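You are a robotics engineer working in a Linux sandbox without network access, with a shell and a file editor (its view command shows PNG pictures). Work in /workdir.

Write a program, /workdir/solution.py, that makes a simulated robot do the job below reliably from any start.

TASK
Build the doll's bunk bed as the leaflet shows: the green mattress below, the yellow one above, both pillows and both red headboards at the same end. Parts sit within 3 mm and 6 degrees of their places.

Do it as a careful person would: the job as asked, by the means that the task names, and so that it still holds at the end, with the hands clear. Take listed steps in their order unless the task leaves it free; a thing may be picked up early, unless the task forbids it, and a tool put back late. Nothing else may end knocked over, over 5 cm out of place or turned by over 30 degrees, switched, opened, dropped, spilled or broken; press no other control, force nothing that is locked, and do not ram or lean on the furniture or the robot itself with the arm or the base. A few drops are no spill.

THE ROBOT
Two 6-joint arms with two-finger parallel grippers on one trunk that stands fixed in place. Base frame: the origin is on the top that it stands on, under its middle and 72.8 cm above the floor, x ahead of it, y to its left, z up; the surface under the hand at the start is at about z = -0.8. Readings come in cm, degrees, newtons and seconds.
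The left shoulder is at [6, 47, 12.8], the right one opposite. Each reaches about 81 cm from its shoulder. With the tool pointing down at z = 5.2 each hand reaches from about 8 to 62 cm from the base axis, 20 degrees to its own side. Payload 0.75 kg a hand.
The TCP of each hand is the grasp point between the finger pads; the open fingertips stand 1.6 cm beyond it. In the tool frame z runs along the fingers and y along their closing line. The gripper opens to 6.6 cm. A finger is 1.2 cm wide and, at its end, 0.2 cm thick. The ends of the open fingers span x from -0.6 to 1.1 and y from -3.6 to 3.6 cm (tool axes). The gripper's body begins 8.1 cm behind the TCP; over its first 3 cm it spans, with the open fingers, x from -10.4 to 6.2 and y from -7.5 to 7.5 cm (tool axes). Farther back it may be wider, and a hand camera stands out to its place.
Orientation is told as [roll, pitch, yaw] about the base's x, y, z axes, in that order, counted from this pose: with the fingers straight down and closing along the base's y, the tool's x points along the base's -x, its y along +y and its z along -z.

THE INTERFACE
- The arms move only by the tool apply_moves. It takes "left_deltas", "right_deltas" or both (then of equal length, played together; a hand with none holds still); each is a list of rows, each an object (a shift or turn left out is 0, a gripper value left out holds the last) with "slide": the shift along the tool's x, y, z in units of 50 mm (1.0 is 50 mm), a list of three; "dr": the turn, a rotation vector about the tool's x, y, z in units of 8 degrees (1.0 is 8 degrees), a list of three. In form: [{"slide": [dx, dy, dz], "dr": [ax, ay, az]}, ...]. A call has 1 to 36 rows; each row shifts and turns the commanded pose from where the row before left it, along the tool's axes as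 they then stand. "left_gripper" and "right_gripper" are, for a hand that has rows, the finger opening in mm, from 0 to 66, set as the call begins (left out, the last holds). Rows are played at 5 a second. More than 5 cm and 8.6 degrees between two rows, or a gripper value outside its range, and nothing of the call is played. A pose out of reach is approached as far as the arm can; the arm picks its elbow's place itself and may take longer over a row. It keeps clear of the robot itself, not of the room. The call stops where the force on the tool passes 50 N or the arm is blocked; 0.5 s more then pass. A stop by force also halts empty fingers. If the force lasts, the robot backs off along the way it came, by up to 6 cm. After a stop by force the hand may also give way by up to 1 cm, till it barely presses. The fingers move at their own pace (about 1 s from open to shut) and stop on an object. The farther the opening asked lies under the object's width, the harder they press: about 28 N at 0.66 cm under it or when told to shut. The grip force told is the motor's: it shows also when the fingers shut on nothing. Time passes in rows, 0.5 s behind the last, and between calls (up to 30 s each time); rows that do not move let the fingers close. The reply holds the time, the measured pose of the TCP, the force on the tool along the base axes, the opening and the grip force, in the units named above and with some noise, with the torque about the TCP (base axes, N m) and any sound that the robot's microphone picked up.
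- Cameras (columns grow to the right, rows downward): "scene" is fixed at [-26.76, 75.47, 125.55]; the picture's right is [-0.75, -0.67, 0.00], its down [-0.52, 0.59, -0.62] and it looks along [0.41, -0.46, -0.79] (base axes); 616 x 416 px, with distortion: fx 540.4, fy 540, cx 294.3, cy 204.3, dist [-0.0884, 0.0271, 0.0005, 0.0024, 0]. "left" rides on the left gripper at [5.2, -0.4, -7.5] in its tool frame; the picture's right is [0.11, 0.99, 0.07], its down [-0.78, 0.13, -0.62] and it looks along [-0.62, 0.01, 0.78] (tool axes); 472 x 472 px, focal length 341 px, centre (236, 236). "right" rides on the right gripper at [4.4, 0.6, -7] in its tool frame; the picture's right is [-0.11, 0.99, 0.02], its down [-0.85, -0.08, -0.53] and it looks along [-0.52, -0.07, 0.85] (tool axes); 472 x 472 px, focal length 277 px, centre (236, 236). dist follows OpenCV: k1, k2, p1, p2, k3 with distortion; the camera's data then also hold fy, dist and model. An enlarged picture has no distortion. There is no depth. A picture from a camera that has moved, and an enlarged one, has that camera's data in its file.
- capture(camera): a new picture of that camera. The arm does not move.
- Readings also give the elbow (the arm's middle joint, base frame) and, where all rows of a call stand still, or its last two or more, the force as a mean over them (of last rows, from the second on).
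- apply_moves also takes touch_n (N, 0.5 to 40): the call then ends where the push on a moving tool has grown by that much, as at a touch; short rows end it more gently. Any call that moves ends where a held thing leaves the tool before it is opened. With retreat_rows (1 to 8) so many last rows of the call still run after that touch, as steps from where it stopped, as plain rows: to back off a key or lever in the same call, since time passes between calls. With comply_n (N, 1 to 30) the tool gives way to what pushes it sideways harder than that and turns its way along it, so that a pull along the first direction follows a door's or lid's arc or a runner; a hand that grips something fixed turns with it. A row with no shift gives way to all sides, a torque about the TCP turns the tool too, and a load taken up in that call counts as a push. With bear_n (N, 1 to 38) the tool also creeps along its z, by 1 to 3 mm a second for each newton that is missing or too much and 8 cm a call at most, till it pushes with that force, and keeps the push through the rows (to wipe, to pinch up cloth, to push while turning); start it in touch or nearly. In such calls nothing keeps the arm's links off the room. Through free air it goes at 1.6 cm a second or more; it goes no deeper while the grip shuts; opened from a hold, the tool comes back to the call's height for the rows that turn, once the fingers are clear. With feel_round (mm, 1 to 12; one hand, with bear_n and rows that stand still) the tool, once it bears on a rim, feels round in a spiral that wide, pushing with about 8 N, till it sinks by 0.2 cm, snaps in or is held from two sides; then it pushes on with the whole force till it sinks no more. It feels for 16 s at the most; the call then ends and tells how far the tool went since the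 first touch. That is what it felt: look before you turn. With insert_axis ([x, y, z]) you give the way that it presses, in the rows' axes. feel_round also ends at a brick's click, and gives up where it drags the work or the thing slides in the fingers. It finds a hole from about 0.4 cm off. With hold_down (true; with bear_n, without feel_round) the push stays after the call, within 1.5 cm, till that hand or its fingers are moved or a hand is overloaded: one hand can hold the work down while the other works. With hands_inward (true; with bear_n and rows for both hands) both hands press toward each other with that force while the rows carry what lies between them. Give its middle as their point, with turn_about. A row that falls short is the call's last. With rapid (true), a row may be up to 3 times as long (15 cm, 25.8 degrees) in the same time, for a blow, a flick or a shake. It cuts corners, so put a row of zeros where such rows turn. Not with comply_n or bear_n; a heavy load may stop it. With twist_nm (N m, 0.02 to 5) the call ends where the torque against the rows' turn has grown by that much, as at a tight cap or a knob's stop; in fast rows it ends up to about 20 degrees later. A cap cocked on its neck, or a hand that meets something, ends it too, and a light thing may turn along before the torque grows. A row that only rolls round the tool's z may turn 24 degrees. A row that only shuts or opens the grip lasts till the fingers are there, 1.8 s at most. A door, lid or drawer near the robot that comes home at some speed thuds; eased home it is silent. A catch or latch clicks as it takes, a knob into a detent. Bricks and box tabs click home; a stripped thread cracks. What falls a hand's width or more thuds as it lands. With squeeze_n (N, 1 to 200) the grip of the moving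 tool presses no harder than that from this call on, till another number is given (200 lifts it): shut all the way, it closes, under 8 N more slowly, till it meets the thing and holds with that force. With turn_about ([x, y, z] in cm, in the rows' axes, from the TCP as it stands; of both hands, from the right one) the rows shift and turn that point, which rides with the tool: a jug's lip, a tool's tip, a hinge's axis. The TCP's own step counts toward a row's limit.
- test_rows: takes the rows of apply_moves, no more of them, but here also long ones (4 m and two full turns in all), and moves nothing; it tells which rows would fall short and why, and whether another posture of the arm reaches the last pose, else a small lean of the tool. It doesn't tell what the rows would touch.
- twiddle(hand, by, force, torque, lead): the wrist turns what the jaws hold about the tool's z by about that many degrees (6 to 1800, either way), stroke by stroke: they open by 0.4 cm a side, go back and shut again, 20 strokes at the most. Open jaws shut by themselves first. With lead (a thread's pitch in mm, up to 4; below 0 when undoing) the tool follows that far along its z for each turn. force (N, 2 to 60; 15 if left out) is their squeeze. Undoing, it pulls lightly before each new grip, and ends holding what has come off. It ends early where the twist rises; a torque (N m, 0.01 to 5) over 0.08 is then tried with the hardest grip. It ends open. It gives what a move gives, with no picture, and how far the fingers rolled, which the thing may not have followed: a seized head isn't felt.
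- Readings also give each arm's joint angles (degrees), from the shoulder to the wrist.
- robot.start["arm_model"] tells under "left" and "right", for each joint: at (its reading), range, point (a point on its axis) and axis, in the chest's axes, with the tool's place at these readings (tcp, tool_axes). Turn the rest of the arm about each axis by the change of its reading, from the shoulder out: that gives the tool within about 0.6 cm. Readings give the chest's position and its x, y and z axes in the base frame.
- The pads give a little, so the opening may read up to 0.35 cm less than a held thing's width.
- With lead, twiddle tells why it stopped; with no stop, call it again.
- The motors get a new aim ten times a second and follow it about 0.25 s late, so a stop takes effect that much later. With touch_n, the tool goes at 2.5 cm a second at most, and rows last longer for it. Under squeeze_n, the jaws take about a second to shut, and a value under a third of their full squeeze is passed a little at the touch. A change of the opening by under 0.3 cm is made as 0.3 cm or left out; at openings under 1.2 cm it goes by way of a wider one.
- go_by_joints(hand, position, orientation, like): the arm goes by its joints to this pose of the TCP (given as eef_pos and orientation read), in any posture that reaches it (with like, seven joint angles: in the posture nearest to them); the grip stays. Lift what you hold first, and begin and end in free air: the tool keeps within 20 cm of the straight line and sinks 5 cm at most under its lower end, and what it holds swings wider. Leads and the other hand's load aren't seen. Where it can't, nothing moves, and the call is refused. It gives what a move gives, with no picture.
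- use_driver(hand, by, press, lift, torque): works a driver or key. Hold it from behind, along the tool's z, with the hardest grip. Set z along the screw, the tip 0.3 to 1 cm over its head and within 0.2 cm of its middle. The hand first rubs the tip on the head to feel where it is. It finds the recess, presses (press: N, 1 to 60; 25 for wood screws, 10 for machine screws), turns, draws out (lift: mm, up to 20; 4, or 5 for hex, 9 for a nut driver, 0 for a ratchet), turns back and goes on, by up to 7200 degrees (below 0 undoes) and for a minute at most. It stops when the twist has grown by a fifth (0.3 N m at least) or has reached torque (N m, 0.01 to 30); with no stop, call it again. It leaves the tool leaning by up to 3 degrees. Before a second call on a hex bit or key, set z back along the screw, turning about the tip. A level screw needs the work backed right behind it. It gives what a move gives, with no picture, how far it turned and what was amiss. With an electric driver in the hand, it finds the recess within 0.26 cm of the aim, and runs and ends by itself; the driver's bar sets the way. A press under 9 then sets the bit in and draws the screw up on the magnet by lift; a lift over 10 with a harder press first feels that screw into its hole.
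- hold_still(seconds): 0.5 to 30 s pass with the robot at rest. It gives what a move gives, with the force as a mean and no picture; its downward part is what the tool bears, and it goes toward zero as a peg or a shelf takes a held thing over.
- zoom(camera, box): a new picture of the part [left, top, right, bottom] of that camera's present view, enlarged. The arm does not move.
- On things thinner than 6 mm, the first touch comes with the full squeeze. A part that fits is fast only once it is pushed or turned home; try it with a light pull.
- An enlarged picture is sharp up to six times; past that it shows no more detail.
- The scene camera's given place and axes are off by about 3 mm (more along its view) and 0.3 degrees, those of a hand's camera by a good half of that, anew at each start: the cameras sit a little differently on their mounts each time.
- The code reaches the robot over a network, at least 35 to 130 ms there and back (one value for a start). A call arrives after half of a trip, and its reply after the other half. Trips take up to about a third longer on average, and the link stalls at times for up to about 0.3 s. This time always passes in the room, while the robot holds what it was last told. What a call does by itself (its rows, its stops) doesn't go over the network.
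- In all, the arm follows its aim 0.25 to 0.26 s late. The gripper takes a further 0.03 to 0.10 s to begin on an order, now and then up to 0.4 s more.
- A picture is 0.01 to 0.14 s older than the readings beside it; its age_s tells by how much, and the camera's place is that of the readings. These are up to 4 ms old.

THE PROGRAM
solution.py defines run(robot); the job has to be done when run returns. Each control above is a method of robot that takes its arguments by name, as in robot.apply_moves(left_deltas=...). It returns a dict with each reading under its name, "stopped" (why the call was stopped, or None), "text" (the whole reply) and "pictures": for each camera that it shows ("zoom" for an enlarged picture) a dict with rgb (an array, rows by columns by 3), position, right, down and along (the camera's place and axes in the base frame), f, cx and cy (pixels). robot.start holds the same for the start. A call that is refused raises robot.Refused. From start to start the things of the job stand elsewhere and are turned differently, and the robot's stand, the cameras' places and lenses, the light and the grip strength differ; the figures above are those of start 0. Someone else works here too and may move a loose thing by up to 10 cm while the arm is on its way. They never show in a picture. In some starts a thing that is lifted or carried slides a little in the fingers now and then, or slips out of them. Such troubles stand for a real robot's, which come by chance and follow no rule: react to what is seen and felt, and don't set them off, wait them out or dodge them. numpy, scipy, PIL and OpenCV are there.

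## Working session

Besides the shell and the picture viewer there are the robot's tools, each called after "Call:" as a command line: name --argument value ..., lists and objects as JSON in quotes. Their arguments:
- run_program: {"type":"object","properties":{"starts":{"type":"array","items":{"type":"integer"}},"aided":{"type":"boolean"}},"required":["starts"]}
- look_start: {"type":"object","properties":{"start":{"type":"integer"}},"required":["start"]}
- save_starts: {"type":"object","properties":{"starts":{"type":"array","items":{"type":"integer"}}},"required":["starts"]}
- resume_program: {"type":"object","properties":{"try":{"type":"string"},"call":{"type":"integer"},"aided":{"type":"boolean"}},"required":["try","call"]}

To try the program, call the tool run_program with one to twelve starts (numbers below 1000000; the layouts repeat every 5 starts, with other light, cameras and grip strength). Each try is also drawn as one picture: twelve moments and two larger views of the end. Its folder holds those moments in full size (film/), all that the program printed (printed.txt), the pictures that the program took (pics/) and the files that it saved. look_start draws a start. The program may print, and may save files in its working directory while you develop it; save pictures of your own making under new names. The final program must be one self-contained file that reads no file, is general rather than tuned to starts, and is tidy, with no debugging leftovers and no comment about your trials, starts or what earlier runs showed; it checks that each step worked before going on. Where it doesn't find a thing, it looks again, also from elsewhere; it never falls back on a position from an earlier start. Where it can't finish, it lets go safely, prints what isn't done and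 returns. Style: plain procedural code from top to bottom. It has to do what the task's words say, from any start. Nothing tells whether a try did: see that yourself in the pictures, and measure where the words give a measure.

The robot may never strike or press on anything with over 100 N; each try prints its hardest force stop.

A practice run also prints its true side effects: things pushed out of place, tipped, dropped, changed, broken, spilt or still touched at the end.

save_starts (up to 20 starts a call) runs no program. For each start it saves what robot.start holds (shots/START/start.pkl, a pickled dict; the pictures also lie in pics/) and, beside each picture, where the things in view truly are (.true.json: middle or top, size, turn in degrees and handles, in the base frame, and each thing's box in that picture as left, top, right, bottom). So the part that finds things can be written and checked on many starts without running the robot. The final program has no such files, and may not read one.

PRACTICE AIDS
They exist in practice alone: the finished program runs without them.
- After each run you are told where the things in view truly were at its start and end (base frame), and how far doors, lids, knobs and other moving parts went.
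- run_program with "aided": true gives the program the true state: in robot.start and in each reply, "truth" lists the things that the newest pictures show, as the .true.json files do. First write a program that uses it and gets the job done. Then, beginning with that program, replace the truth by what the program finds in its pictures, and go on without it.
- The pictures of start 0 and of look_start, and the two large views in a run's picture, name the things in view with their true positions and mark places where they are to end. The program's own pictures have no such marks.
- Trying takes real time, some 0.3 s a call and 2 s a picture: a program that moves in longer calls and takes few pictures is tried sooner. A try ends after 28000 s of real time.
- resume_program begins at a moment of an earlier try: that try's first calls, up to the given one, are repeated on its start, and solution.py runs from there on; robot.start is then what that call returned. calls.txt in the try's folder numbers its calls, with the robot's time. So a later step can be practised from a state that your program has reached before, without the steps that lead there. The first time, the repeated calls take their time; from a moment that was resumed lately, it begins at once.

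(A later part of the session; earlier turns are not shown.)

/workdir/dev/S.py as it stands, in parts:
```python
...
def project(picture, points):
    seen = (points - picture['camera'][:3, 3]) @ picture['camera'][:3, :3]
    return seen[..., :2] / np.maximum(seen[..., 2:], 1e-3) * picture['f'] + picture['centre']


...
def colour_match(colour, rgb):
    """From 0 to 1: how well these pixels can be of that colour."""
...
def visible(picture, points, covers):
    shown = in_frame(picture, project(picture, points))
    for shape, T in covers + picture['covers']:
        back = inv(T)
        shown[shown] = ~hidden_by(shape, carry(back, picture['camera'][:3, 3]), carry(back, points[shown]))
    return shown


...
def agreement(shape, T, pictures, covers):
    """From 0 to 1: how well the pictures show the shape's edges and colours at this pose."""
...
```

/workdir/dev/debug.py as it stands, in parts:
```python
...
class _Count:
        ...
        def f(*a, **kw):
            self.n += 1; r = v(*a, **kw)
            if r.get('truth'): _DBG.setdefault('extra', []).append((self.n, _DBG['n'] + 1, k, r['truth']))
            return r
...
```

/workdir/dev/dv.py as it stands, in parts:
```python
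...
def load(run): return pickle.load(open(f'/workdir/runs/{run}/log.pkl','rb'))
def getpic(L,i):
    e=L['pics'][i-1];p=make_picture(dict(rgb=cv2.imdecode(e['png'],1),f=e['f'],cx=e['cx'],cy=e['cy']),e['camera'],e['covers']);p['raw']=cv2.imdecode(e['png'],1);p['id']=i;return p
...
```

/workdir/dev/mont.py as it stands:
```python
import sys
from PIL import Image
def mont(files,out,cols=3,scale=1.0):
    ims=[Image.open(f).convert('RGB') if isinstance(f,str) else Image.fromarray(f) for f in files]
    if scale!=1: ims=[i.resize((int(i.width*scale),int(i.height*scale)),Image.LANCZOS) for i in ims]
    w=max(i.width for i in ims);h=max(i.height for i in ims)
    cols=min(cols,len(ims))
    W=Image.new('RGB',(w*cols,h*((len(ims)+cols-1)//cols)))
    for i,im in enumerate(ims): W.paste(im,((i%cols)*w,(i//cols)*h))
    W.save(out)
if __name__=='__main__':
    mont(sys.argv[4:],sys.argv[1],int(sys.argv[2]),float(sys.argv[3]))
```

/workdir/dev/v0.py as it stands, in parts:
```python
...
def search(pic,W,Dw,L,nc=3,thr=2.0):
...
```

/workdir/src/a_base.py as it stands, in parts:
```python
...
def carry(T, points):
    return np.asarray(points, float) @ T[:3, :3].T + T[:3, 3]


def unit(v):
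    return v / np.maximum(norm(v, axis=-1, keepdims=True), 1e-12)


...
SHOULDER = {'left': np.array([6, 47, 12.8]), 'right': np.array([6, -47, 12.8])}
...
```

View /workdir/runs/023_start0/film.png

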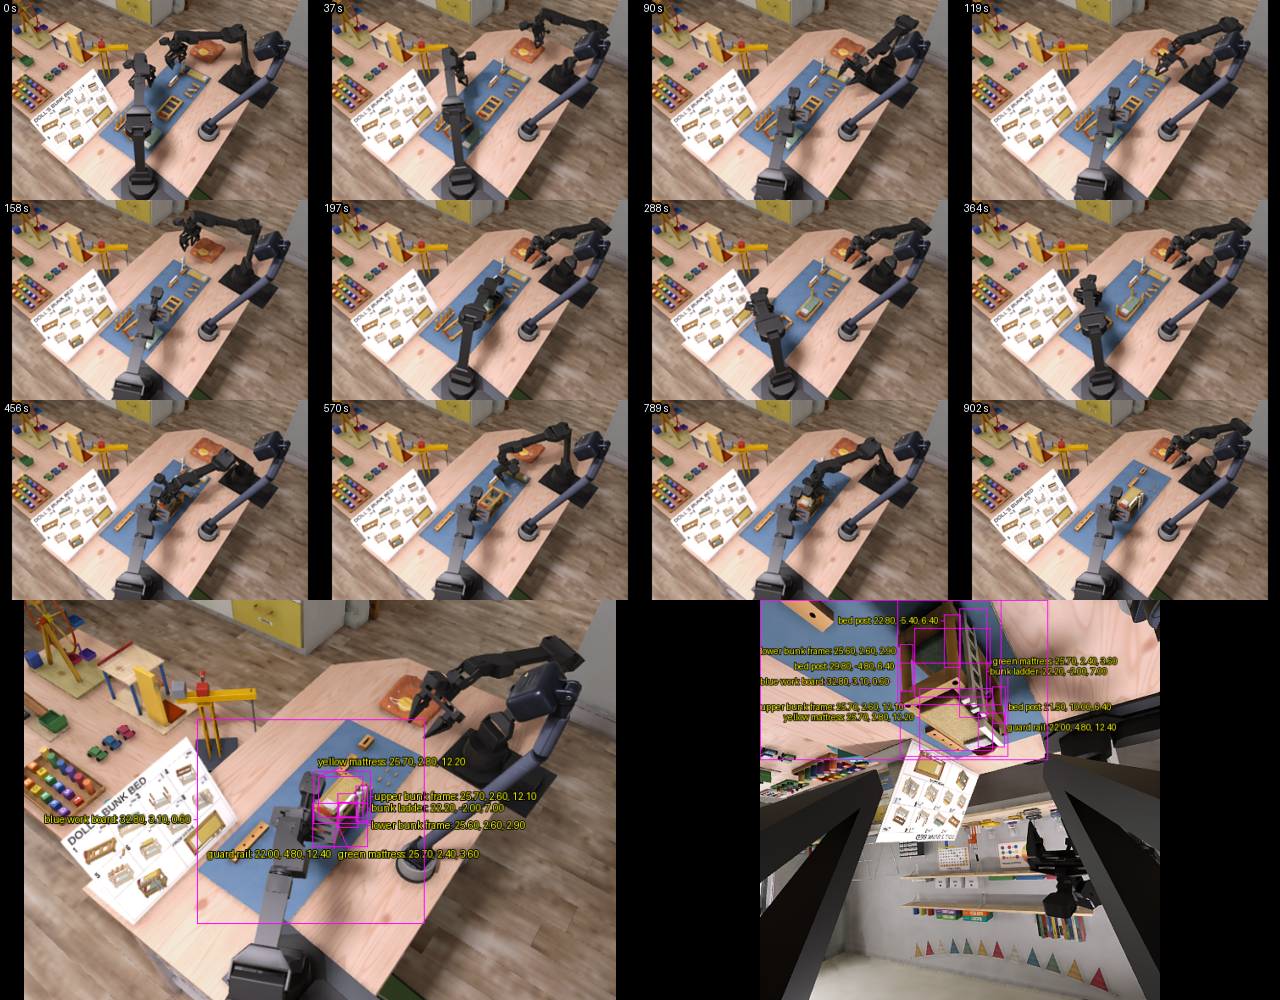

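```bash
cd /workdir && sed -n "/PICK guard/,/SEAT guard/p" runs/023_start0/log.txt | cut -d' ' -f2- | sed 's/move r .* miss/mv/' | cut -c1-150 | head -60
```

```text
PICK guard rail True 0.83
    mv [0.13 -0.01 -0.06] [-0.1 0 0.1] F [-4.2, -13.4, -5.5] t 673.2
  meas True 0.83 #194:0.69 #195:0.85 #196:0.85 n1:0.80 d [0 -0.1 0.1 -0.2 -0.7 0.5] off [0.07 -0.17 2.44 0.34 -0.66 -0.3] reg [-0.06 0.01 0.03]
    mv [0.16 0.08 0.1] [0.1 -0.1 0] F [5.5, 15.7, 4.0] t 675.7
  meas True 0.83 #197:0.68 #198:0.86 #199:0.86 n1:0.81 d [0 0 0 -0.1 0.5 0.2] off [0.03 -0.18 1.77 -0.01 0.23 -0.2] reg [-0.01 0.02 0]
    mv [0.01 -0.05 0.04] [-0.1 0.1 0] F [5.0, 14.7, 4.7] t 678.2
    mv [0 -0.05 0.01] [0 0.1 -0.1] F [2.1, 9.9, 0.1] t 680.4
    mv [-0.08 -0.08 -0.02] [-0.1 -0.1 0.1] F [5.3, 14.9, 4.6] t 682.6
    mv [-0.06 -0.05 0] [0.1 0.1 0] F [3.8, 12.0, 2.8] t 684.9
    mv [0.05 -0.08 -0.12] [0.1 0 -0.1] F [5.6, 14.2, 3.9] t 687.1
    mv [-0.11 0 0.65] [0.4 0 0.3] F [2.0, 9.0, 2.9] t 689.3
    mv [0.01 -0.02 -0.22] [-0.3 0.1 -0.2] F [5.2, 14.7, 3.7] t 691.3
  ease False draws 7 [-0.04 0 1.16] [0.07 -0.07 1.05]
    mv [0.16 0.09 -0.34] [0.2 -0.1 0.1] F [4.7, 12.5, 2.3] t 695.0
  meas True 0.83 #200:0.69 #201:0.85 #202:0.85 n1:0.83 d [0 0 0 -0.1 1.5 0.3] off [-0.02 -0.14 1.34 0.01 1.11 -0.28] reg [0.05 0.03 0.01]
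    mv [0.12 0.04 -0.01] [-0.3 -0.2 -0.3] F [4.5, 14.9, 3.0] t 697.8
    mv [-0.05 -0.06 -0.07] [-0.3 0.2 -0.1] F [2.2, 10.4, 1.7] t 699.9
    mv [0 -0.02 0.1] [-0.1 0 -0.1] F [4.6, 13.7, 3.8] t 702.1
  ease False draws 3 [-0.02 0 1.48] [0.07 -0.05 1.11]
    mv [0.07 0.02 -0.18] [0.1 -0.2 -0.1] F [5.3, 14.2, 4.1] t 705.7
  meas True 0.83 #203:0.64 #204:0.81 #205:0.81 n1:0.81 d [0 0 0.4 0.1 3.1 -0.1] off [-0.05 -0.03 1.1 -0.27 2.92 -0.01] reg [0.01 0.02 0.02]
    mv [0.01 0.05 -0.14] [0 0.2 0.1] F [5.6, 13.9, 3.2] t 708.6
    mv [-0.04 0.1 0.09] [0.2 -0.1 -0.1] F [4.5, 13.1, 3.4] t 710.8
    mv [0.16 0.01 -0.09] [-0.1 0.2 -0.1] F [4.3, 13.9, 2.2] t 713.0
    mv [0.07 -0.06 0.1] [0 0 0] F [4.8, 13.8, 3.5] t 715.2
    mv [-0.19 -0.03 0.01] [0 0 0.1] F [4.4, 12.7, 3.0] t 717.4
    mv [0.09 0.1 0.31] [0.1 0 -0.2] F [4.9, 11.7, 3.7] t 719.6
    mv [0.06 -0.07 -0.2] [0 0 0.2] F [4.0, 13.6, 4.2] t 721.6
    mv [-0.16 -0.04 0.34] [0.2 0 0] F [3.6, 12.1, 4.3] t 724.0
    mv [0.01 0 -0.2] [0.2 -0.1 0] F [5.3, 12.7, 4.8] t 725.9
  ease False draws 9 [0.02 -0.01 1.18] [0.12 -0.07 1.18]
    mv [-0.06 0.01 -0.23] [-0.2 0.2 0.3] F [4.6, 12.8, 3.2] t 729.5
  meas True 0.83 #206:0.54 #207:0.85 #208:0.85 n1:0.81 d [0 0 0 0 -0.2 0] off [0.02 0.1 1.45 0.2 -0.26 0.3] reg [0.02 0.01 0.02]
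    mv [0.01 0.02 -0.13] [-0.2 0 -0.3] F [4.8, 14.2, 3.9] t 732.2
  ease False draws 1 [0.01 -0.02 1.25] [0.04 -0.04 1.11]
    mv [0.19 0.01 -0.01] [0.3 0 -0.3] F [4.7, 13.3, 3.8] t 735.7
  meas True 0.83 #209:0.61 #210:0.84 #211:0.84 n1:0.81 d [0 0 0 0 -0.4 0] off [0.02 -0.18 1.68 -0.05 -0.92 -0.32] reg [0.03 0.04 0]
    mv [0.16 -0.02 0.49] [0.1 -0.2 -0.1] F [4.3, 11.5, 4.1] t 738.2
    mv [-0.17 0.02 -0.02] [0 0.1 0.2] F [4.5, 11.6, 4.0] t 740.2
    mv [-0.1 -0.02 -0.28] [-0.2 0 -0.1] F [4.7, 13.4, 2.5] t 742.4
    mv [-0.05 -0.17 -0.18] [-0.4 0.1 0.4] F [4.6, 11.4, 1.7] t 744.8
    mv [-0.01 0 -0.19] [0.1 0 -0.2] F [4.9, 14.7, 3.4] t 747.2
  ease False draws 5 [0.02 0.01 1.19] [0.14 -0.04 1.14]
    mv [-0.11 0.15 -0.15] [0.1 0 0.1] F [5.1, 13.5, 3.5] t 750.8
  meas True 0.83 #212:0.49 #213:0.82 #214:0.82 n1:0.84 d [0 0 0 -0.2 -0.2 -0.1] off [0.19 0.14 1.5 0.28 -0.41 0.2] reg [0.03 0.04 0.01]
    mv [-0.06 -0.1 -0.02] [0 0.1 -0.1] F [4.3, 13.8, 2.6] t 753.5
    mv [-0.04 0.01 0.15] [0.2 -0.1 -0.2] F [4.8, 13.1, 3.2] t 755.7
  ease False draws 2 [0.04 0.03 1.53] [0 0.03 1.1]
    mv [0.04 0.05 0.01] [0 -0.1 -0.1] F [4.4, 13.6, 3.7] t 759.5
  meas True 0.83 #215:0.55 #216:0.84 #217:0.84 n1:0.81 d [0 0 0 0 0.2 0] off [0.05 -0.03 1.69 -0.05 -0.01 -0.04] reg [0.02 0.03 -0.01]
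    mv [-0.09 0 0.04] [0 0.2 0] F [4.4, 12.8, 3.7] t 762.1
    mv [0.09 0 -0.17] [0.1 -0.1 0] F [4.9, 13.6, 2.7] t 764.3
    mv [-0.02 0.03 0.16] [0 0 0.2] F [3.7, 12.3, 3.7] t 766.7
  ease False draws 3 [0.05 0.01 1.54] [0.31 -0.06 1.09]
    mv [0.06 0.02 -0.14] [-0.4 -0.1 -0.3] F [5.1, 13.7, 3.7] t 770.5
  meas True 0.83 #218:0.57 #219:0.82 #220:0.82 n1:0.82 d [0 0 0 -0.1 0.2 -0.1] off [0.05 -0.02 1.51 0.11 0.39 -0.14] reg [-0.01 0 0]
    mv [0.04 -0.14 -0.12] [0.1 0 -0.3] F [4.7, 13.0, 3.5] t 773.2
    mv [-0.08 -0.03 0.03] [-0.1 0.2 0.1] F [5.5, 13.3, 3.5] t 775.4
    mv [0.04 0.08 -0.1] [0 -0.1 0] F [4.3, 14.3, 2.9] t 777.6
    mv [-0.07 0.01 -0.04] [0.1 0.2 0.1] F [4.2, 13.8, 3.6] t 779.8
```

```bash
cd /workdir && cat > dev/sum.py <<'EOF'
import sys,re,glob
for pat in sys.argv[1:]:
  for d in sorted(glob.glob(f'/workdir/runs/{pat}*')):
    out=[]
    for l in open(d+'/log.txt'):
        w=l.split()
        if len(w)<2: continue
        if w[1]=='STEP': out.append(' '+w[2][2:5]+w[-1]+':')
        elif w[1]=='PICK' and 'False' in l: out.append('P!')
        elif w[1]=='ease': out.append('e' if w[2]=='True' else '.')
        elif w[1]=='SEAT' and 'False' in l: out.append('S!')
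        elif w[1]=='meas' and w[2]=='False': out.append('m!')
        elif w[1]=='look' and w[2]=='False': out.append('l!')
        elif w[1]=='bed' and w[2]=='False': out.append('b!')
        elif w[1]=='!!': out.append('<drop>' if 'left the tool' in l else '<reach>' if 'out of reach' in l else '<snd>' if w[2]=='None' else '<stop>')
        elif w[1].isupper() and w[1] not in('PICK','SEAT'): out.append('<'+w[1]+'>')
        elif 'Traceback' in l: out.append('CRASH')
    print(d.split('/')[-1],w[0],''.join(out))
EOF
python3 dev/sum.py 023; sed -n "/STEP ('ladder/,\$p" runs/023_start6/log.txt | grep -v "move\|bed T" | cut -d' ' -f2- | cut -c1-150 | head -40
```

```text
023_start0 [946/77]  gre45:e pos96:ee pos138:e pos167:e pos197:e upp226:e sla253:..e sla303:.e sla344:e yel378:e gua405:..........e lad528:.e
023_start3 [369/52]  gre46:<drop>e pos99:e pos127:e pos155:e pos185:e upp212:<drop>P!l!P!
023_start4 [978/114]  gre45:<drop>eee pos145:e pos174:e pos207:e pos240:e upp269:ee sla312:.e sla352:.....e sla421:.e yel459:<drop>e gua488:.e lad524:e
023_start6 [1962/392]  gre45:<drop>e pos125:e pos200:e pos271:e pos342:e upp414:eb!eeeeeb!e sla554:e sla621:..........e sla769:e yel839:<drop>e gua908:e lad973:m!m!S!l!P!
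STEP ('ladder', 'upper frame', (-4.5, 4.78, 0)) call 973
plan ladder (1.36, 'right', 'lean', -5) [27 -83 100 0 81 -144]
  look True #528:0.83 [0.03 -0.03 -0.07 -0.2 -0.11 -0.1]
    grip 0 3.48 24.8
PICK ladder True 3.48
  meas False 3.48 #530:0.86 #531:0.87 #532:0.87 n47:0.43 d [0 0 0 0 0 0] off [0.08 0.06 2.36 0.04 0.34 -0.11] reg [0.04 0.04 0.01]
  meas False 3.48 #533:0.84 #534:0.89 #535:0.89 n47:0.49 d [0 0 0 0 0 0] off [0.03 0.09 1.72 0.02 0.23 0.19] reg [0.05 0.06 0.01]
    grip 4.26 4.27 0.0
    grip 6.6 6.56 0.2
SEAT ladder False #537:0.88,0.18,0.46 #538:0.88 [0.02 0.06 1.72 0.03 0.23 0.29]
plan ladder (1.49, 'right', 'lean', -5) [76 -62 70 -9 82 86]
  look False #539:0.29 [0 0 0 0 0 0]
PICK ladder False 6.56
```

```bash
cd /workdir && grep -h "spot ladder" runs/023_start*/log.txt | cut -d' ' -f4- | cut -c1-150 | head -24; python3 dev/dv.py 023_start6 3 0.8 528 530 531 533 534 537
```

```text
#27:0.53,0.51,0.58,0.86,0.52 -> [38.5 -26.9 11.8 2 2.4 95.9]
#23:0.39,0.33,0.32,0.38,0.39 #24:0.40,0.42,0.40,0.40,0.52 #25:0.37,0.13,0.37,0.30,0.38 ->
#31:0.81,0.68,0.81,0.81,0.81 -> [31.3 -30.2 12.4 2.2 2.1 87.2]
#23:0.50,0.50,0.38,0.45,0.34 #24:0.46,0.48,0.47,0.39,0.36 #25:0.38,0.38,0.19,0.34,0.38 ->
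#31:0.66,0.65,0.66,0.66,0.66 ->
#36:0.45,0.13,0.45,0.21,0.41 #37:0.40,0.14,0.40,0.36,0.40 #38:0.46,0.09,0.44,0.46,0.46 ->
#42:0.30,0.32,0.31,0.30,0.20 #43:0.24,0.25,0.25,0.24,0.22 ->
#50:0.17,0.18,0.16,0.22,0.14 ->
#52:0.49,0.14,0.45,0.49,0.52 #53:0.47,0.04,0.53,0.45,0.48 #54:0.37,0.19,0.36,0.25,0.25 ->
#56:0.38,0.12,0.39,0.39,0.38 #57:0.40,0.12,0.40,0.40,0.40 ->
#59:0.78,0.61,0.78,0.78,0.78 -> [35.8 -28.3 12.4 0.9 1.1 89.6]
#23:0.61,0.61,0.60,0.61,0.32 #24:0.35,0.35,0.34,0.33,0.32 #25:0.31,0.25,0.29,0.25,0.30 ->
#38:0.33,0.27,0.28,0.33,0.17 #39:0.24,0.23,0.22,0.20,0.16 ->
#45:0.50,0.50,0.46,0.47,0.50 #46:0.14,0.14,0.14,0.15,0.10 ->
#48:0.42,0.45,0.43,0.40,0.42 ->
#50:0.17,0.16,0.17,0.17,0.17 ->
#52:0.16,0.16,0.15,0.16,0.12 ->
#56:0.49,0.54,0.47,0.46,0.49 #57:0.47,0.43,0.47,0.50,0.49 ->
#74:0.50,0.46,0.53,0.68,0.50 #75:0.56,0.56,0.55,0.54,0.38 ->
#79:0.29,0.31,0.28,0.31,0.17 #80:0.21,0.28,0.28,0.24,0.16 ->
#82:0.13,0.10,0.13,0.12,0.07 #83:0.49,0.50,0.45,0.46,0.49 #84:0.09,0.10,0.12,0.11,0.05 ->
#86:0.42,0.45,0.44,0.41,0.42 #87:0.18,0.19,0.19,0.01,0.17 #88:0.40,0.40,0.37,0.39,0.40 ->
#90:0.16,0.17,0.17,0.16,0.16 #91:0.14,0.14,0.14,0.15,0.04 ->
#93:0.47,0.13,0.47,0.40,0.47 ->
```

View /workdir/pics/m.png

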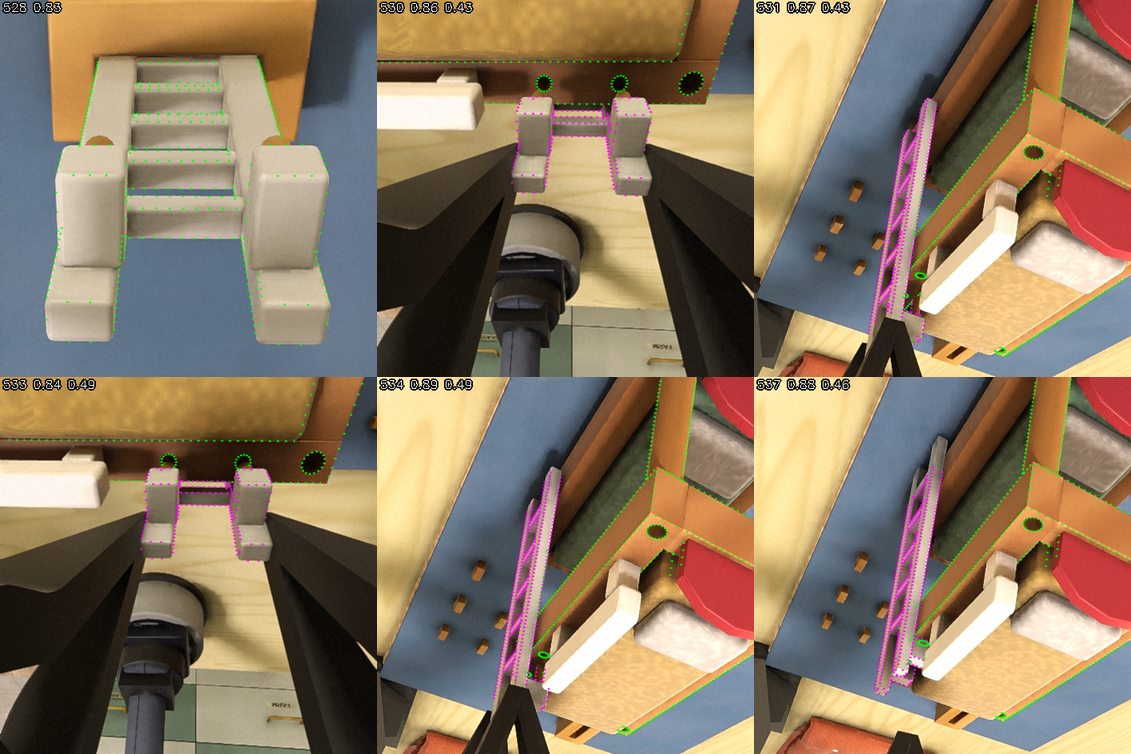

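```bash
cd /workdir && cat > dev/col2.py <<'EOF'
from dv import *
for run in sys.argv[1:]:
    L=load(run);D={}
    for e in L['pics']:
        fs=[f for f in e['fits'] if (f['about'] is not None and f['score']>.4 and f['reach']==.35) or f['score']>.78]
        if not fs: continue
        p=getpic(L,e['id']);f=max(fs,key=lambda f:f['score']+('white'==f['shape']['colours'][0]));p['camera']=f['camera']
        side=int(np.argmin([norm((c[1]-e['camera'])[:3,3]) for c in e['covers']]))
        sh=f['shape'];spots=carry(f['T'],sh['spots']);m=visible(p,spots,[(sh,f['T'])]+f['covers']);u,v=project(p,spots[m]).round().astype(int).T
        for c,rgb in zip(sh['colours'][m],p['rgb'][v,u]): D.setdefault((c,side),[]).append(rgb)
    for k in sorted(D):
        r,g,b=np.log(np.array(D[k])+6).T;pc=lambda x:np.percentile(x,[10,50,90])
        print(run[4:],k[0][:3],k[1],len(r),'warm',pc(r-b),'redn',pc(r-g),'grn',pc(g-(r+b)/2),'lum',pc(g).round(1),'match %.2f'%colour_match(k[0],np.array(D[k])).mean())
EOF
cd dev; python3 col2.py 023_start0 023_start4 023_start6 019_start1 | grep "whi\|woo"; python3 col2.py 023_start6 023_start3| grep -v "whi\|woo"
```

```text
start0 whi 0 1190 warm [0.05 0.15 0.29] redn [0.05 0.08 0.12] grn [-0.03  0.01  0.03] lum [4.7 5.  5.3] match 0.95
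start0 whi 1 1786 warm [0.05 0.17 0.31] redn [0.04 0.08 0.12] grn [-0.02  0.01  0.04] lum [4.4 5.  5.3] match 0.88
start0 woo 0 8515 warm [0.58 0.8  1.11] redn [0.22 0.29 0.39] grn [0.03 0.11 0.18] lum [3.9 4.6 5. ] match 0.96
start0 woo 1 8227 warm [0.51 0.71 1.  ] redn [0.21 0.29 0.38] grn [0.03 0.08 0.15] lum [3.7 4.3 5.2] match 0.97
start4 whi 0 630 warm [0.1  0.16 0.36] redn [0.06 0.08 0.15] grn [-0.02  0.01  0.04] lum [4.4 4.9 5.4] match 0.76
start4 whi 1 1561 warm [0.14 0.26 0.42] redn [0.03 0.11 0.18] grn [-0.02  0.02  0.07] lum [4.  4.6 5.1] match 0.68
start4 woo 0 10093 warm [0.72 1.   1.14] redn [0.4  0.52 0.62] grn [-0.08 -0.03  0.02] lum [3.6 4.3 4.9] match 0.96
start4 woo 1 6755 warm [0.68 0.91 1.24] redn [0.38 0.5  0.67] grn [-0.1  -0.04  0.  ] lum [3.2 3.9 4.8] match 0.95
start6 whi 0 371 warm [0.16 0.32 0.41] redn [0.06 0.11 0.14] grn [0.   0.05 0.08] lum [4.7 5.2 5.5] match 0.53
start6 whi 1 603 warm [0.12 0.25 0.4 ] redn [0.03 0.09 0.15] grn [-0.    0.03  0.07] lum [4.6 5.  5.4] match 0.80
start6 woo 0 11391 warm [0.79 0.98 1.19] redn [0.35 0.43 0.56] grn [0.   0.06 0.1 ] lum [3.9 4.7 5.1] match 0.98
start6 woo 1 7301 warm [0.61 0.85 1.23] redn [0.29 0.39 0.56] grn [-0.03  0.03  0.13] lum [3.7 4.5 5.1] match 0.98
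start1 whi 0 1027 warm [0.11 0.23 0.34] redn [0.05 0.09 0.12] grn [0.01 0.03 0.05] lum [4.4 4.9 5.2] match 0.84
start1 whi 1 1133 warm [0.1  0.19 0.39] redn [0.06 0.09 0.19] grn [-0.01  0.    0.02] lum [4.5 5.1 5.4] match 0.79
start1 woo 0 4104 warm [0.76 0.88 1.13] redn [0.27 0.39 0.47] grn [0.02 0.05 0.18] lum [3.9 4.4 5. ] match 0.98
start1 woo 1 3158 warm [0.52 0.85 1.11] redn [0.21 0.36 0.51] grn [-0.03  0.04  0.17] lum [4.  4.6 5.2] match 0.97
start6 gre 0 639 warm [0.12 0.17 0.26] redn [-0.13 -0.09 -0.03] grn [0.13 0.18 0.21] lum [4.4 4.8 5.2] match 0.85
start6 gre 1 262 warm [0.11 0.21 0.29] redn [-0.1  -0.08 -0.02] grn [0.12 0.17 0.21] lum [4.  4.5 5. ] match 0.87
start6 red 0 507 warm [1.07 1.14 1.16] redn [0.49 1.16 1.18] grn [-0.61 -0.59  0.05] lum [4.  4.2 4.4] match 0.82
start6 red 1 98 warm [-0.07  1.33  1.53] redn [0.06 1.13 1.31] grn [-0.58 -0.41 -0.02] lum [2.9 3.2 4.8] match 0.62
start6 yel 1 229 warm [0.51 0.94 1.13] redn [0.2  0.27 0.33] grn [0.06 0.21 0.23] lum [4.4 4.9 5.1] match 0.79
start3 gre 0 563 warm [-0.02  0.    0.05] redn [-0.19 -0.17 -0.12] grn [0.13 0.17 0.2 ] lum [4.5 4.9 5.3] match 0.97
start3 gre 1 372 warm [0.03 0.06 0.27] redn [-0.14 -0.11  0.03] grn [0.09 0.15 0.17] lum [3.9 4.7 5.2] match 0.81
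start3 red 0 66 warm [0.57 0.89 1.24] redn [0.36 0.8  1.02] grn [-0.52 -0.32  0.01] lum [3.4 4.2 4.8] match 0.84
start3 red 1 110 warm [-0.1   1.35  1.56] redn [0.02 0.94 1.28] grn [-0.52 -0.35 -0.03] lum [2.5 3.1 4.8] match 0.74
start3 yel 1 109 warm [0.34 0.74 0.78] redn [0.14 0.21 0.22] grn [0.03 0.16 0.18] lum [5.  5.1 5.2] match 0.70
```

```bash
cd /workdir && python3 dev/dv.py 023_start6 3 0.8 15 23 74 ; cp pics/m.png pics/m1.png; grep "spot" runs/023_start6/log.txt | head -5 | cut -c1-120; cat > /tmp/a.py <<'EOF'
from dv import *
L=load('023_start6')
for i in(530,531):
    p=getpic(L,i);f=L['pics'][i-1]['fits'][1];p['camera']=f['camera'];sh=f['shape']
    spots=carry(f['T'],sh['spots']);m=visible(p,spots,[(sh,f['T'])]+f['covers']);u,v=project(p,spots[m]).round().astype(int).T
    r,g,b=np.log(p['rgb'][v,u]+6).T;pc=lambda x:np.percentile(x,[10,50,90])
    print(i,len(r),'warm',pc(r-b),'grn',pc(g-(r+b)/2),'lum',pc(g),colour_match('white',p['rgb'][v,u]).mean(),agreement(sh,f['T'],[p],f['covers']))
EOF
cd dev; PYTHONPATH=. python3 /tmp/a.py
```

```text
[107/18] spot yellow mattress #22:0.82,0.85,0.82,0.82,0.64 -> [21.8 -34.9 -0.2 -2 0.7 176]
[118/23] spot ladder #23:0.61,0.61,0.60,0.61,0.32 #24:0.35,0.35,0.34,0.33,0.32 #25:0.31,0.25,0.29,0.25,0.30 ->
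[120/24] spot guard rail #26:0.92,0.92,0.92,0.90,0.91 -> [32.8 -21.1 1.8 -1 -0.8 85.5]
[121/24] spot post #27:0.31,0.31,0.30,0.30,0.31 ->
[125/26] spot slat #28:0.95,0.91,0.95,0.95,0.95 #29:0.91,0.86,0.92,0.92,0.92 #30:0.55,0.55,0.55,0.55,0.95 -> [19 -26.3 1Traceback (most recent call last):
  File "/tmp/a.py", line 1, in <module>
    from dv import *
  File "/workdir/dev/dv.py", line 4, in <module>
    open('/tmp/S_clean.py','w').write(_src);exec(compile(_src,'/tmp/S_clean.py','exec'))
                                            ~~~~^^^^^^^^^^^^^^^^^^^^^^^^^^^^^^^^^^^^^^^^
  File "/tmp/S_clean.py", line 4, in <module>
    import cv2
ModuleNotFoundError: No module named 'cv2'
```

View /workdir/pics/m1.png

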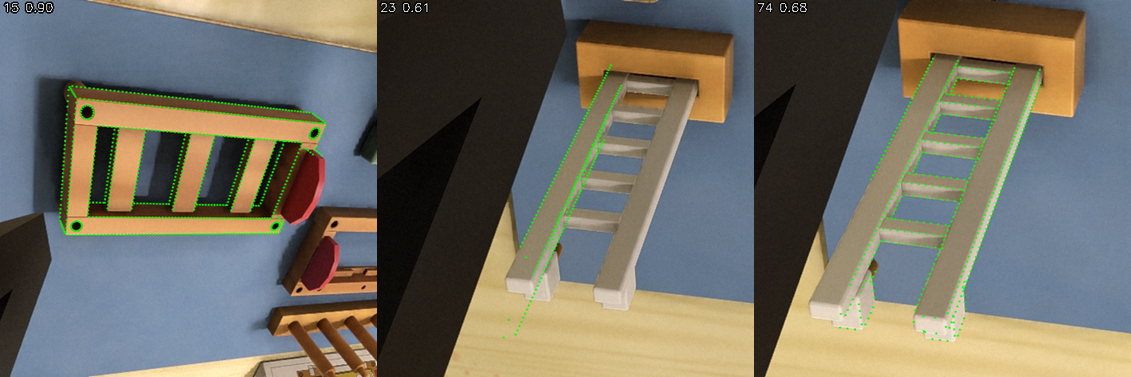

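```bash
cd /workdir && for r in 023_start3 023_start4 023_start6; do echo $r; grep -B2 -A2 "!!" runs/$r/log.txt | cut -d' ' -f2- | sed 's/; the commanded.*//; s/F \[.*t / t /' | cut -c1-130; done; grep -n "" runs/023_start3/calls.txt | sed -n 214,222p | cut -c1-200; ls runs/023_start3/film; python3 dev/dv.py 023_start3 2 1 110 111
```

```text
023_start3
    move l [19.9 23.4 3.3] miss [0.14 -0.09 0.07] [0 0.1 0.1]  t 183.5
    move l [19.9 23.4 3.3] miss [0.03 -0.09 0.06] [0.1 -0.4 0.1]  t 184.8
!! stopped in row 3 (left hand): the held thing left the tool
    grip 5.14 5.06 3.4
    move l [19.9 23.4 6.8] miss [-0.02 0.03 -0.28] [0.4 0.1 0.2]  t 189.0
--
    move l [36.1 22 3] miss [0.05 0 -0.02] [0 0.1 0]  t 382.8
    grip 0 1.27 33.0
!! stopped in row 10 (left hand): the held thing left the tool
    move l [36.2 22.1 6.5] miss [-0.03 0.05 -0.03] [0 0.3 0]  t 387.5
PICK upper frame False 0.0
023_start4
    move l [21.9 25.9 5.1] miss [0.11 0.03 0.08] [0.1 0.1 -0.1]  t 225.9
    move l [21.9 25.7 2.6] miss [0.01 0.02 0.01] [0.1 0.1 0.4]  t 228.1
!! stopped in row 4 (left hand): the held thing left the tool
    grip 5.21 5.19 3.8
    move l [21.9 25.7 6.1] miss [0.07 0 -0.13] [0.3 -0.1 -0.1]  t 232.4
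--
    move r [25.2 -30.6 5.1] miss [-0.02 -0.01 0.01] [-0.2 -0.1 0.1]  t 727.8
    move r [25 -30.6 2.7] miss [-0.02 0.03 -0.01] [-0.1 0 0.2]  t 729.9
!! stopped in row 4 (right hand): the held thing left the tool
    grip 5.21 5.22 5.0
    move r [24.9 -30.5 6.1] miss [-0.1 -0.07 -0.06] [-0.3 0.1 0]  t 734.2
023_start6
    move l [22.3 22.1 5.2] miss [0.05 -0.03 0.03] [-0.1 -0.2 0.1]  t 233.8
    move l [22.3 21.9 2.7] miss [0 0.02 0.03] [0 0.1 -0.1]  t 236.0
!! stopped in row 4 (left hand): the held thing left the tool
    grip 5.24 5.24 4.4
    move l [22.2 21.8 6.2] miss [0.02 0.15 -0.2] [0 0.4 0.2]  t 240.4
--
    move r [21.2 -34.7 2.6] miss [0.02 0.14 -0.09] [0.1 0.1 0.1]  t 1553.3
    grip 5.24 5.48 9.3
!! stopped in row 6 (right hand): the held thing left the tool
    move r [21.1 -34.6 6] miss [-0.17 -0.02 -1.14] [-0.1 0.4 0]  t 1557.5
PICK yellow mattress True 5.37
214:214 379.1 s apply_moves
215:215 379.1 s zoom
216:216 380.6 s apply_moves
217:217 382.8 s apply_moves
218:218 384.7 s apply_moves
219:219 387.5 s apply_moves
220:220 389.0 s apply_moves
221:221 391.3 s apply_moves
222:222 391.4 s zoom
00_0s.png
01_28s.png
02_51s.png
03_76s.png
04_109s.png
05_134s.png
06_165s.png
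07_205s.png
08_252s.png
09_299s.png
10_354s.png
11_402s.png
```

View /workdir/pics/m.png

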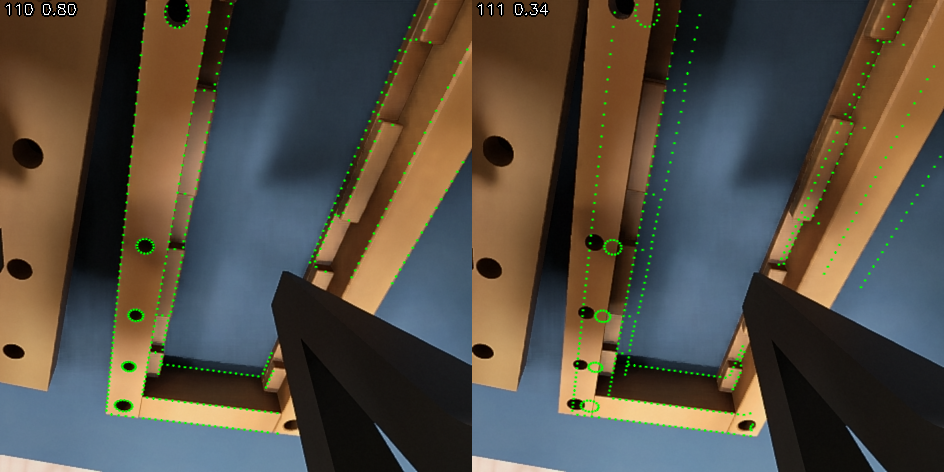

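```bash
cd /workdir && cat > dev/a.py <<'EOF'
from dv import *
for run in ['023_start0','023_start3','023_start4','023_start6']:
    L=load(run);D={}
    for m in L['moves']:
        if m['k'].get('free',True):
            e=(m['T']-m['tool'])[:3,3];r=unit((m['tool'][:3,3]-SHOULDER[m['side']])*(1,1,0))
            D.setdefault((m['k'].get('pace'),len(m['goals']) if m['k'].get('pace')==.6 else 0,m['side'][0]),[]).append(np.r_[e@r,np.cross(r,e)[2],e[2],(m['q']-m['goals'][-1])])
    for k in sorted(D,key=str):
        v=np.array(D[k])
        if len(v)>8 and k[0] in(.6,.8,4): print(run[-1],k,len(v),'mean',v.mean(0)[:3],'sd',v.std(0),'ac %.2f'%np.corrcoef(v[1:,2],v[:-1,2])[0,1])
EOF
cd dev; python3 a.py
```

```text
0 (0.6, 2, 'l') 24 mean [-0.   -0.02 -0.06] sd [0.07 0.07 0.24 0.09 0.21 0.33 0.11 0.26 0.2 ] ac 0.11
0 (0.6, 2, 'r') 101 mean [ 0.   -0.   -0.01] sd [0.07 0.08 0.21 0.08 0.24 0.51 0.11 0.4  0.19] ac -0.20
0 (0.8, 0, 'l') 14 mean [-0.02  0.06 -0.04] sd [0.06 0.11 0.07 0.21 0.15 0.19 0.22 0.21 0.23] ac -0.13
0 (0.8, 0, 'r') 13 mean [-0.02  0.02 -0.01] sd [0.08 0.09 0.08 0.14 0.14 0.24 0.23 0.23 0.33] ac -0.22
0 (4, 0, 'l') 21 mean [-0.   -0.01  0.04] sd [0.11 0.09 0.29 0.27 0.37 0.59 0.31 0.37 0.39] ac -0.29
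0 (4, 0, 'r') 21 mean [-0.01  0.02 -0.01] sd [0.07 0.12 0.11 0.33 0.2  0.25 0.37 0.26 0.46] ac 0.13
3 (0.6, 2, 'l') 14 mean [ 0.03 -0.02  0.11] sd [0.08 0.04 0.16 0.08 0.15 0.34 0.15 0.28 0.13] ac -0.28
3 (0.8, 0, 'l') 14 mean [-0.01 -0.01 -0.04] sd [0.09 0.06 0.13 0.17 0.17 0.2  0.22 0.18 0.36] ac 0.05
3 (4, 0, 'l') 21 mean [ 0.02 -0.01 -0.05] sd [0.09 0.11 0.17 0.28 0.27 0.46 0.27 0.33 0.37] ac -0.31
3 (4, 0, 'r') 14 mean [ 0.02 -0.01 -0.  ] sd [0.11 0.09 0.1  0.25 0.25 0.35 0.25 0.23 0.35] ac -0.16
4 (0.6, 2, 'l') 38 mean [ 0.   -0.01 -0.01] sd [0.06 0.08 0.12 0.11 0.12 0.24 0.15 0.23 0.19] ac -0.16
4 (0.6, 2, 'r') 46 mean [-0.01  0.    0.01] sd [0.05 0.06 0.2  0.07 0.21 0.48 0.1  0.38 0.16] ac -0.12
4 (0.8, 0, 'l') 13 mean [0.03 0.02 0.01] sd [0.06 0.06 0.07 0.06 0.15 0.18 0.14 0.16 0.21] ac -0.02
4 (0.8, 0, 'r') 13 mean [-0.04 -0.01 -0.06] sd [0.07 0.07 0.06 0.17 0.15 0.18 0.21 0.19 0.33] ac -0.61
4 (4, 0, 'l') 25 mean [-0.   -0.   -0.02] sd [0.08 0.09 0.08 0.2  0.22 0.25 0.21 0.22 0.26] ac -0.25
4 (4, 0, 'r') 23 mean [ 0.    0.   -0.01] sd [0.05 0.08 0.09 0.16 0.18 0.23 0.2  0.22 0.23] ac -0.01
6 (0.6, 2, 'l') 36 mean [ 0.01 -0.01 -0.01] sd [0.05 0.08 0.21 0.09 0.2  0.31 0.12 0.28 0.15] ac -0.17
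6 (0.6, 2, 'r') 61 mean [-0.01  0.    0.  ] sd [0.05 0.07 0.21 0.08 0.23 0.29 0.11 0.26 0.14] ac -0.19
6 (0.8, 0, 'l') 12 mean [-0.02  0.05 -0.01] sd [0.06 0.08 0.08 0.13 0.14 0.18 0.17 0.16 0.25] ac -0.58
6 (0.8, 0, 'r') 12 mean [-0.05  0.02 -0.18] sd [0.09 0.05 0.3  0.1  0.5  0.34 0.15 0.67 0.19] ac -0.22
6 (4, 0, 'l') 100 mean [-0.01 -0.    0.01] sd [0.08 0.08 0.06 0.21 0.2  0.27 0.24 0.23 0.31] ac 0.13
6 (4, 0, 'r') 99 mean [ 0.01 -0.01  0.01] sd [0.09 0.09 0.08 0.25 0.21 0.26 0.22 0.23 0.3 ] ac -0.31
```

```bash
cd /workdir && python3 dev/dv.py 023_start0 2 1.2 215 216 231 232; sed -n "/PICK guard/,/SEAT guard/p" runs/023_start0/log.txt | grep -v "move" | tail -9 | cut -d' ' -f2- | cut -c1-170
```

```text
  ease False draws 1 [0.04 0 1.17] [0 0.02 1]
  meas True 0.83 #227:0.39 #228:0.83 #229:0.83 n1:0.83 d [0 0 0 0.1 0 0] off [0.09 0.05 1.72 0.02 -0.25 0.13] reg [-0.01 0 0]
  ease True draws 8 [-0.05 0 1.18] [-0.15 0 0.68]
  bed True #232:0.71 [0.18 -0.04 0.01 0 0.01 -0.43]
  meas True 0.83 #230:0.43 #231:0.71 #232:0.71 n1:0.84 d [0 0 0 0.3 2.1 0.2] off [-0.24 -0.03 0.08 -0.22 1.87 -0.1] reg [0 0.03 0.03]
    grip 1.64 1.63 0.0
    grip 6.6 6.59 0.1
  bed True #235:0.82 [-0.19 0.04 0 0 -0.01 0.44]
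SEAT guard rail True #234:0.82,0.81,0.83 #235:0.82 [0.04 -0.01 0 -0.24 0.29 0.45]
```

View /workdir/pics/m.png

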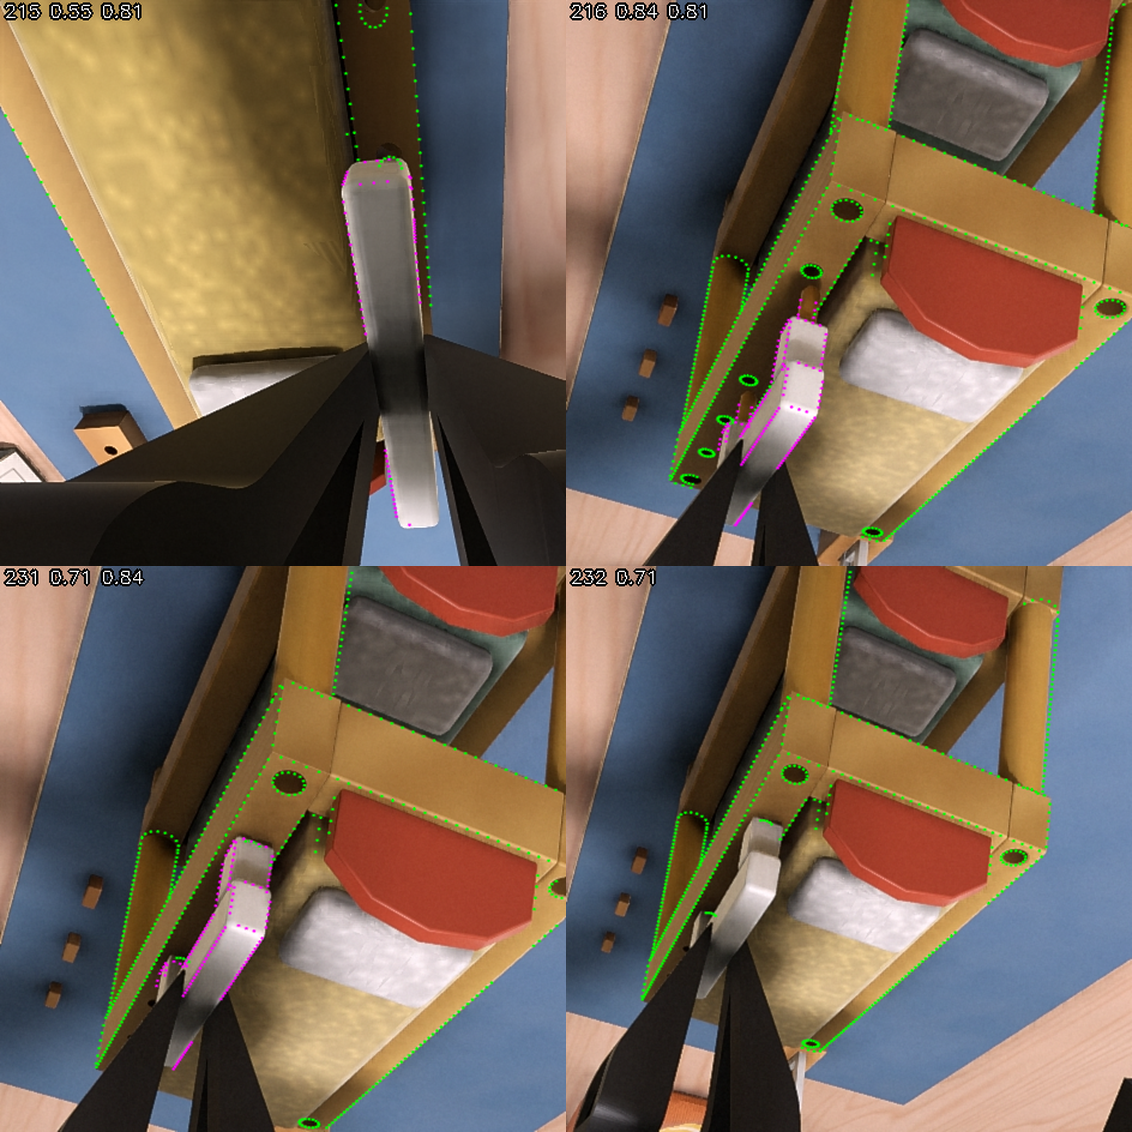

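```bash
cd /workdir && cat > dev/a.py <<'EOF'
from dv import *
import re
for run,s in [('023_start0',15.46/16.4),('023_start4',15.8/16.4),('023_start6',15.85/16.4)]:
    L=load(run);job=L['job'];print(run,job['size'],s,[ (t['size'],t['foot_top_z']) for t in (L['truth'] or []) if 'lower' in t['name']]);R=[];k=None
    for l in list(open(f'/workdir/runs/{run}/log.txt'))+['x STEP end']:
        if ' STEP' in l:
            if R: print('  ',k,np.median(R,0),end='')
            R=[];k=l.split()[2][2:6]
        m=re.search(r'reg \[(.*)\]',l)
        if m: R.append([float(x) for x in m.group(1).split()])
    print()
EOF
cd dev; python3 a.py; cat ../shots/0/pics/*scene.true.json | python3 -c "
import json,sys
d=json.load(sys.stdin)
print([t for t in (d if isinstance(d,list) else d.get('things')) if 'lower' in t['name'] or 'ladder' in t['name']])"; ls ../shots/0 ../shots/0/pics; ls ../shots
```

```text
023_start0 0.9370767081589653 0.9426829268292685 []
   gree [ 0.01 -0.05 -0.1 ]   post [ 0.01 -0.02 -0.11]   post [0.09 0.02 0.  ]   post [-0.04 -0.11 -0.02]   post [-0.02 -0.03  0.  ]   uppe [0.   0.06 0.  ]   slat [-0.18  0.08  0.02]   slat [-0.17  0.03  0.05]   slat [-0.23 -0.03  0.02]   yell [-0.19  0.02  0.01]   guar [0.   0.02 0.01]   ladd [-0.19  0.02  0.04]
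023_start4 0.9576280845217212 0.9634146341463415 []
   gree [ 0.05 -0.02 -0.05]   post [ 0.05  0.02 -0.04]   post [ 0.12  0.09 -0.03]   post [ 0.13 -0.1  -0.05]   post [ 0.18 -0.03  0.  ]   uppe [0.   0.12 0.06]   slat [-0.08  0.03 -0.07]   slat [-0.08  0.04 -0.02]   slat [-0.09 -0.04 -0.01]   yell [-0.04 -0.03 -0.05]   guar [-0.02  0.01 -0.04]   ladd [-0.16  0.02  0.01]
023_start6 0.9623593171772258 0.9664634146341464 []
   gree [ 0.01 -0.02 -0.03]   post [ 0.06 -0.01  0.  ]   post [ 0.13  0.   -0.04]   post [ 0.04 -0.05 -0.04]   post [ 0.13 -0.02 -0.02]   uppe [0.   0.02 0.  ]   slat [ 0.01 -0.05  0.  ]   slat [ 0.01 -0.01 -0.01]   slat [-0.02 -0.06 -0.05]   yell [-0.01  0.   -0.04]   guar [0.   0.02 0.  ]   ladd [0.04 0.05 0.01]
[{'name': 'bunk ladder', 'centre': [39.3, -26.9, 7.0], 'size': [3.5, 1.7, 13.5], 'yaw': -85.0, 'tilt': 3, 'foot_top_z': [0.3, 13.8], 'box': [351, 116, 362, 150]}, {'name': 'lower bunk frame', 'centre': [25.8, 2.5, 2.9], 'size': [16.7, 8.3, 5.6], 'yaw': -85.0, 'tilt': 0, 'foot_top_z': [0.0, 5.7], 'box': [299, 197, 356, 255]}]
../shots/0:
pics
start.pkl

../shots/0/pics:
000_left.json
000_left.png
000_left.true.json
000_right.json
000_right.png
000_right.true.json
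000_scene.json
000_scene.png
000_scene.true.json
0
1
10
11
12
13
14
15
16
17
18
19
2
20
21
22
23
24
25
26
27
28
29
3
30
31
32
33
34
35
36
37
38
39
4
5
6
7
8
9
```

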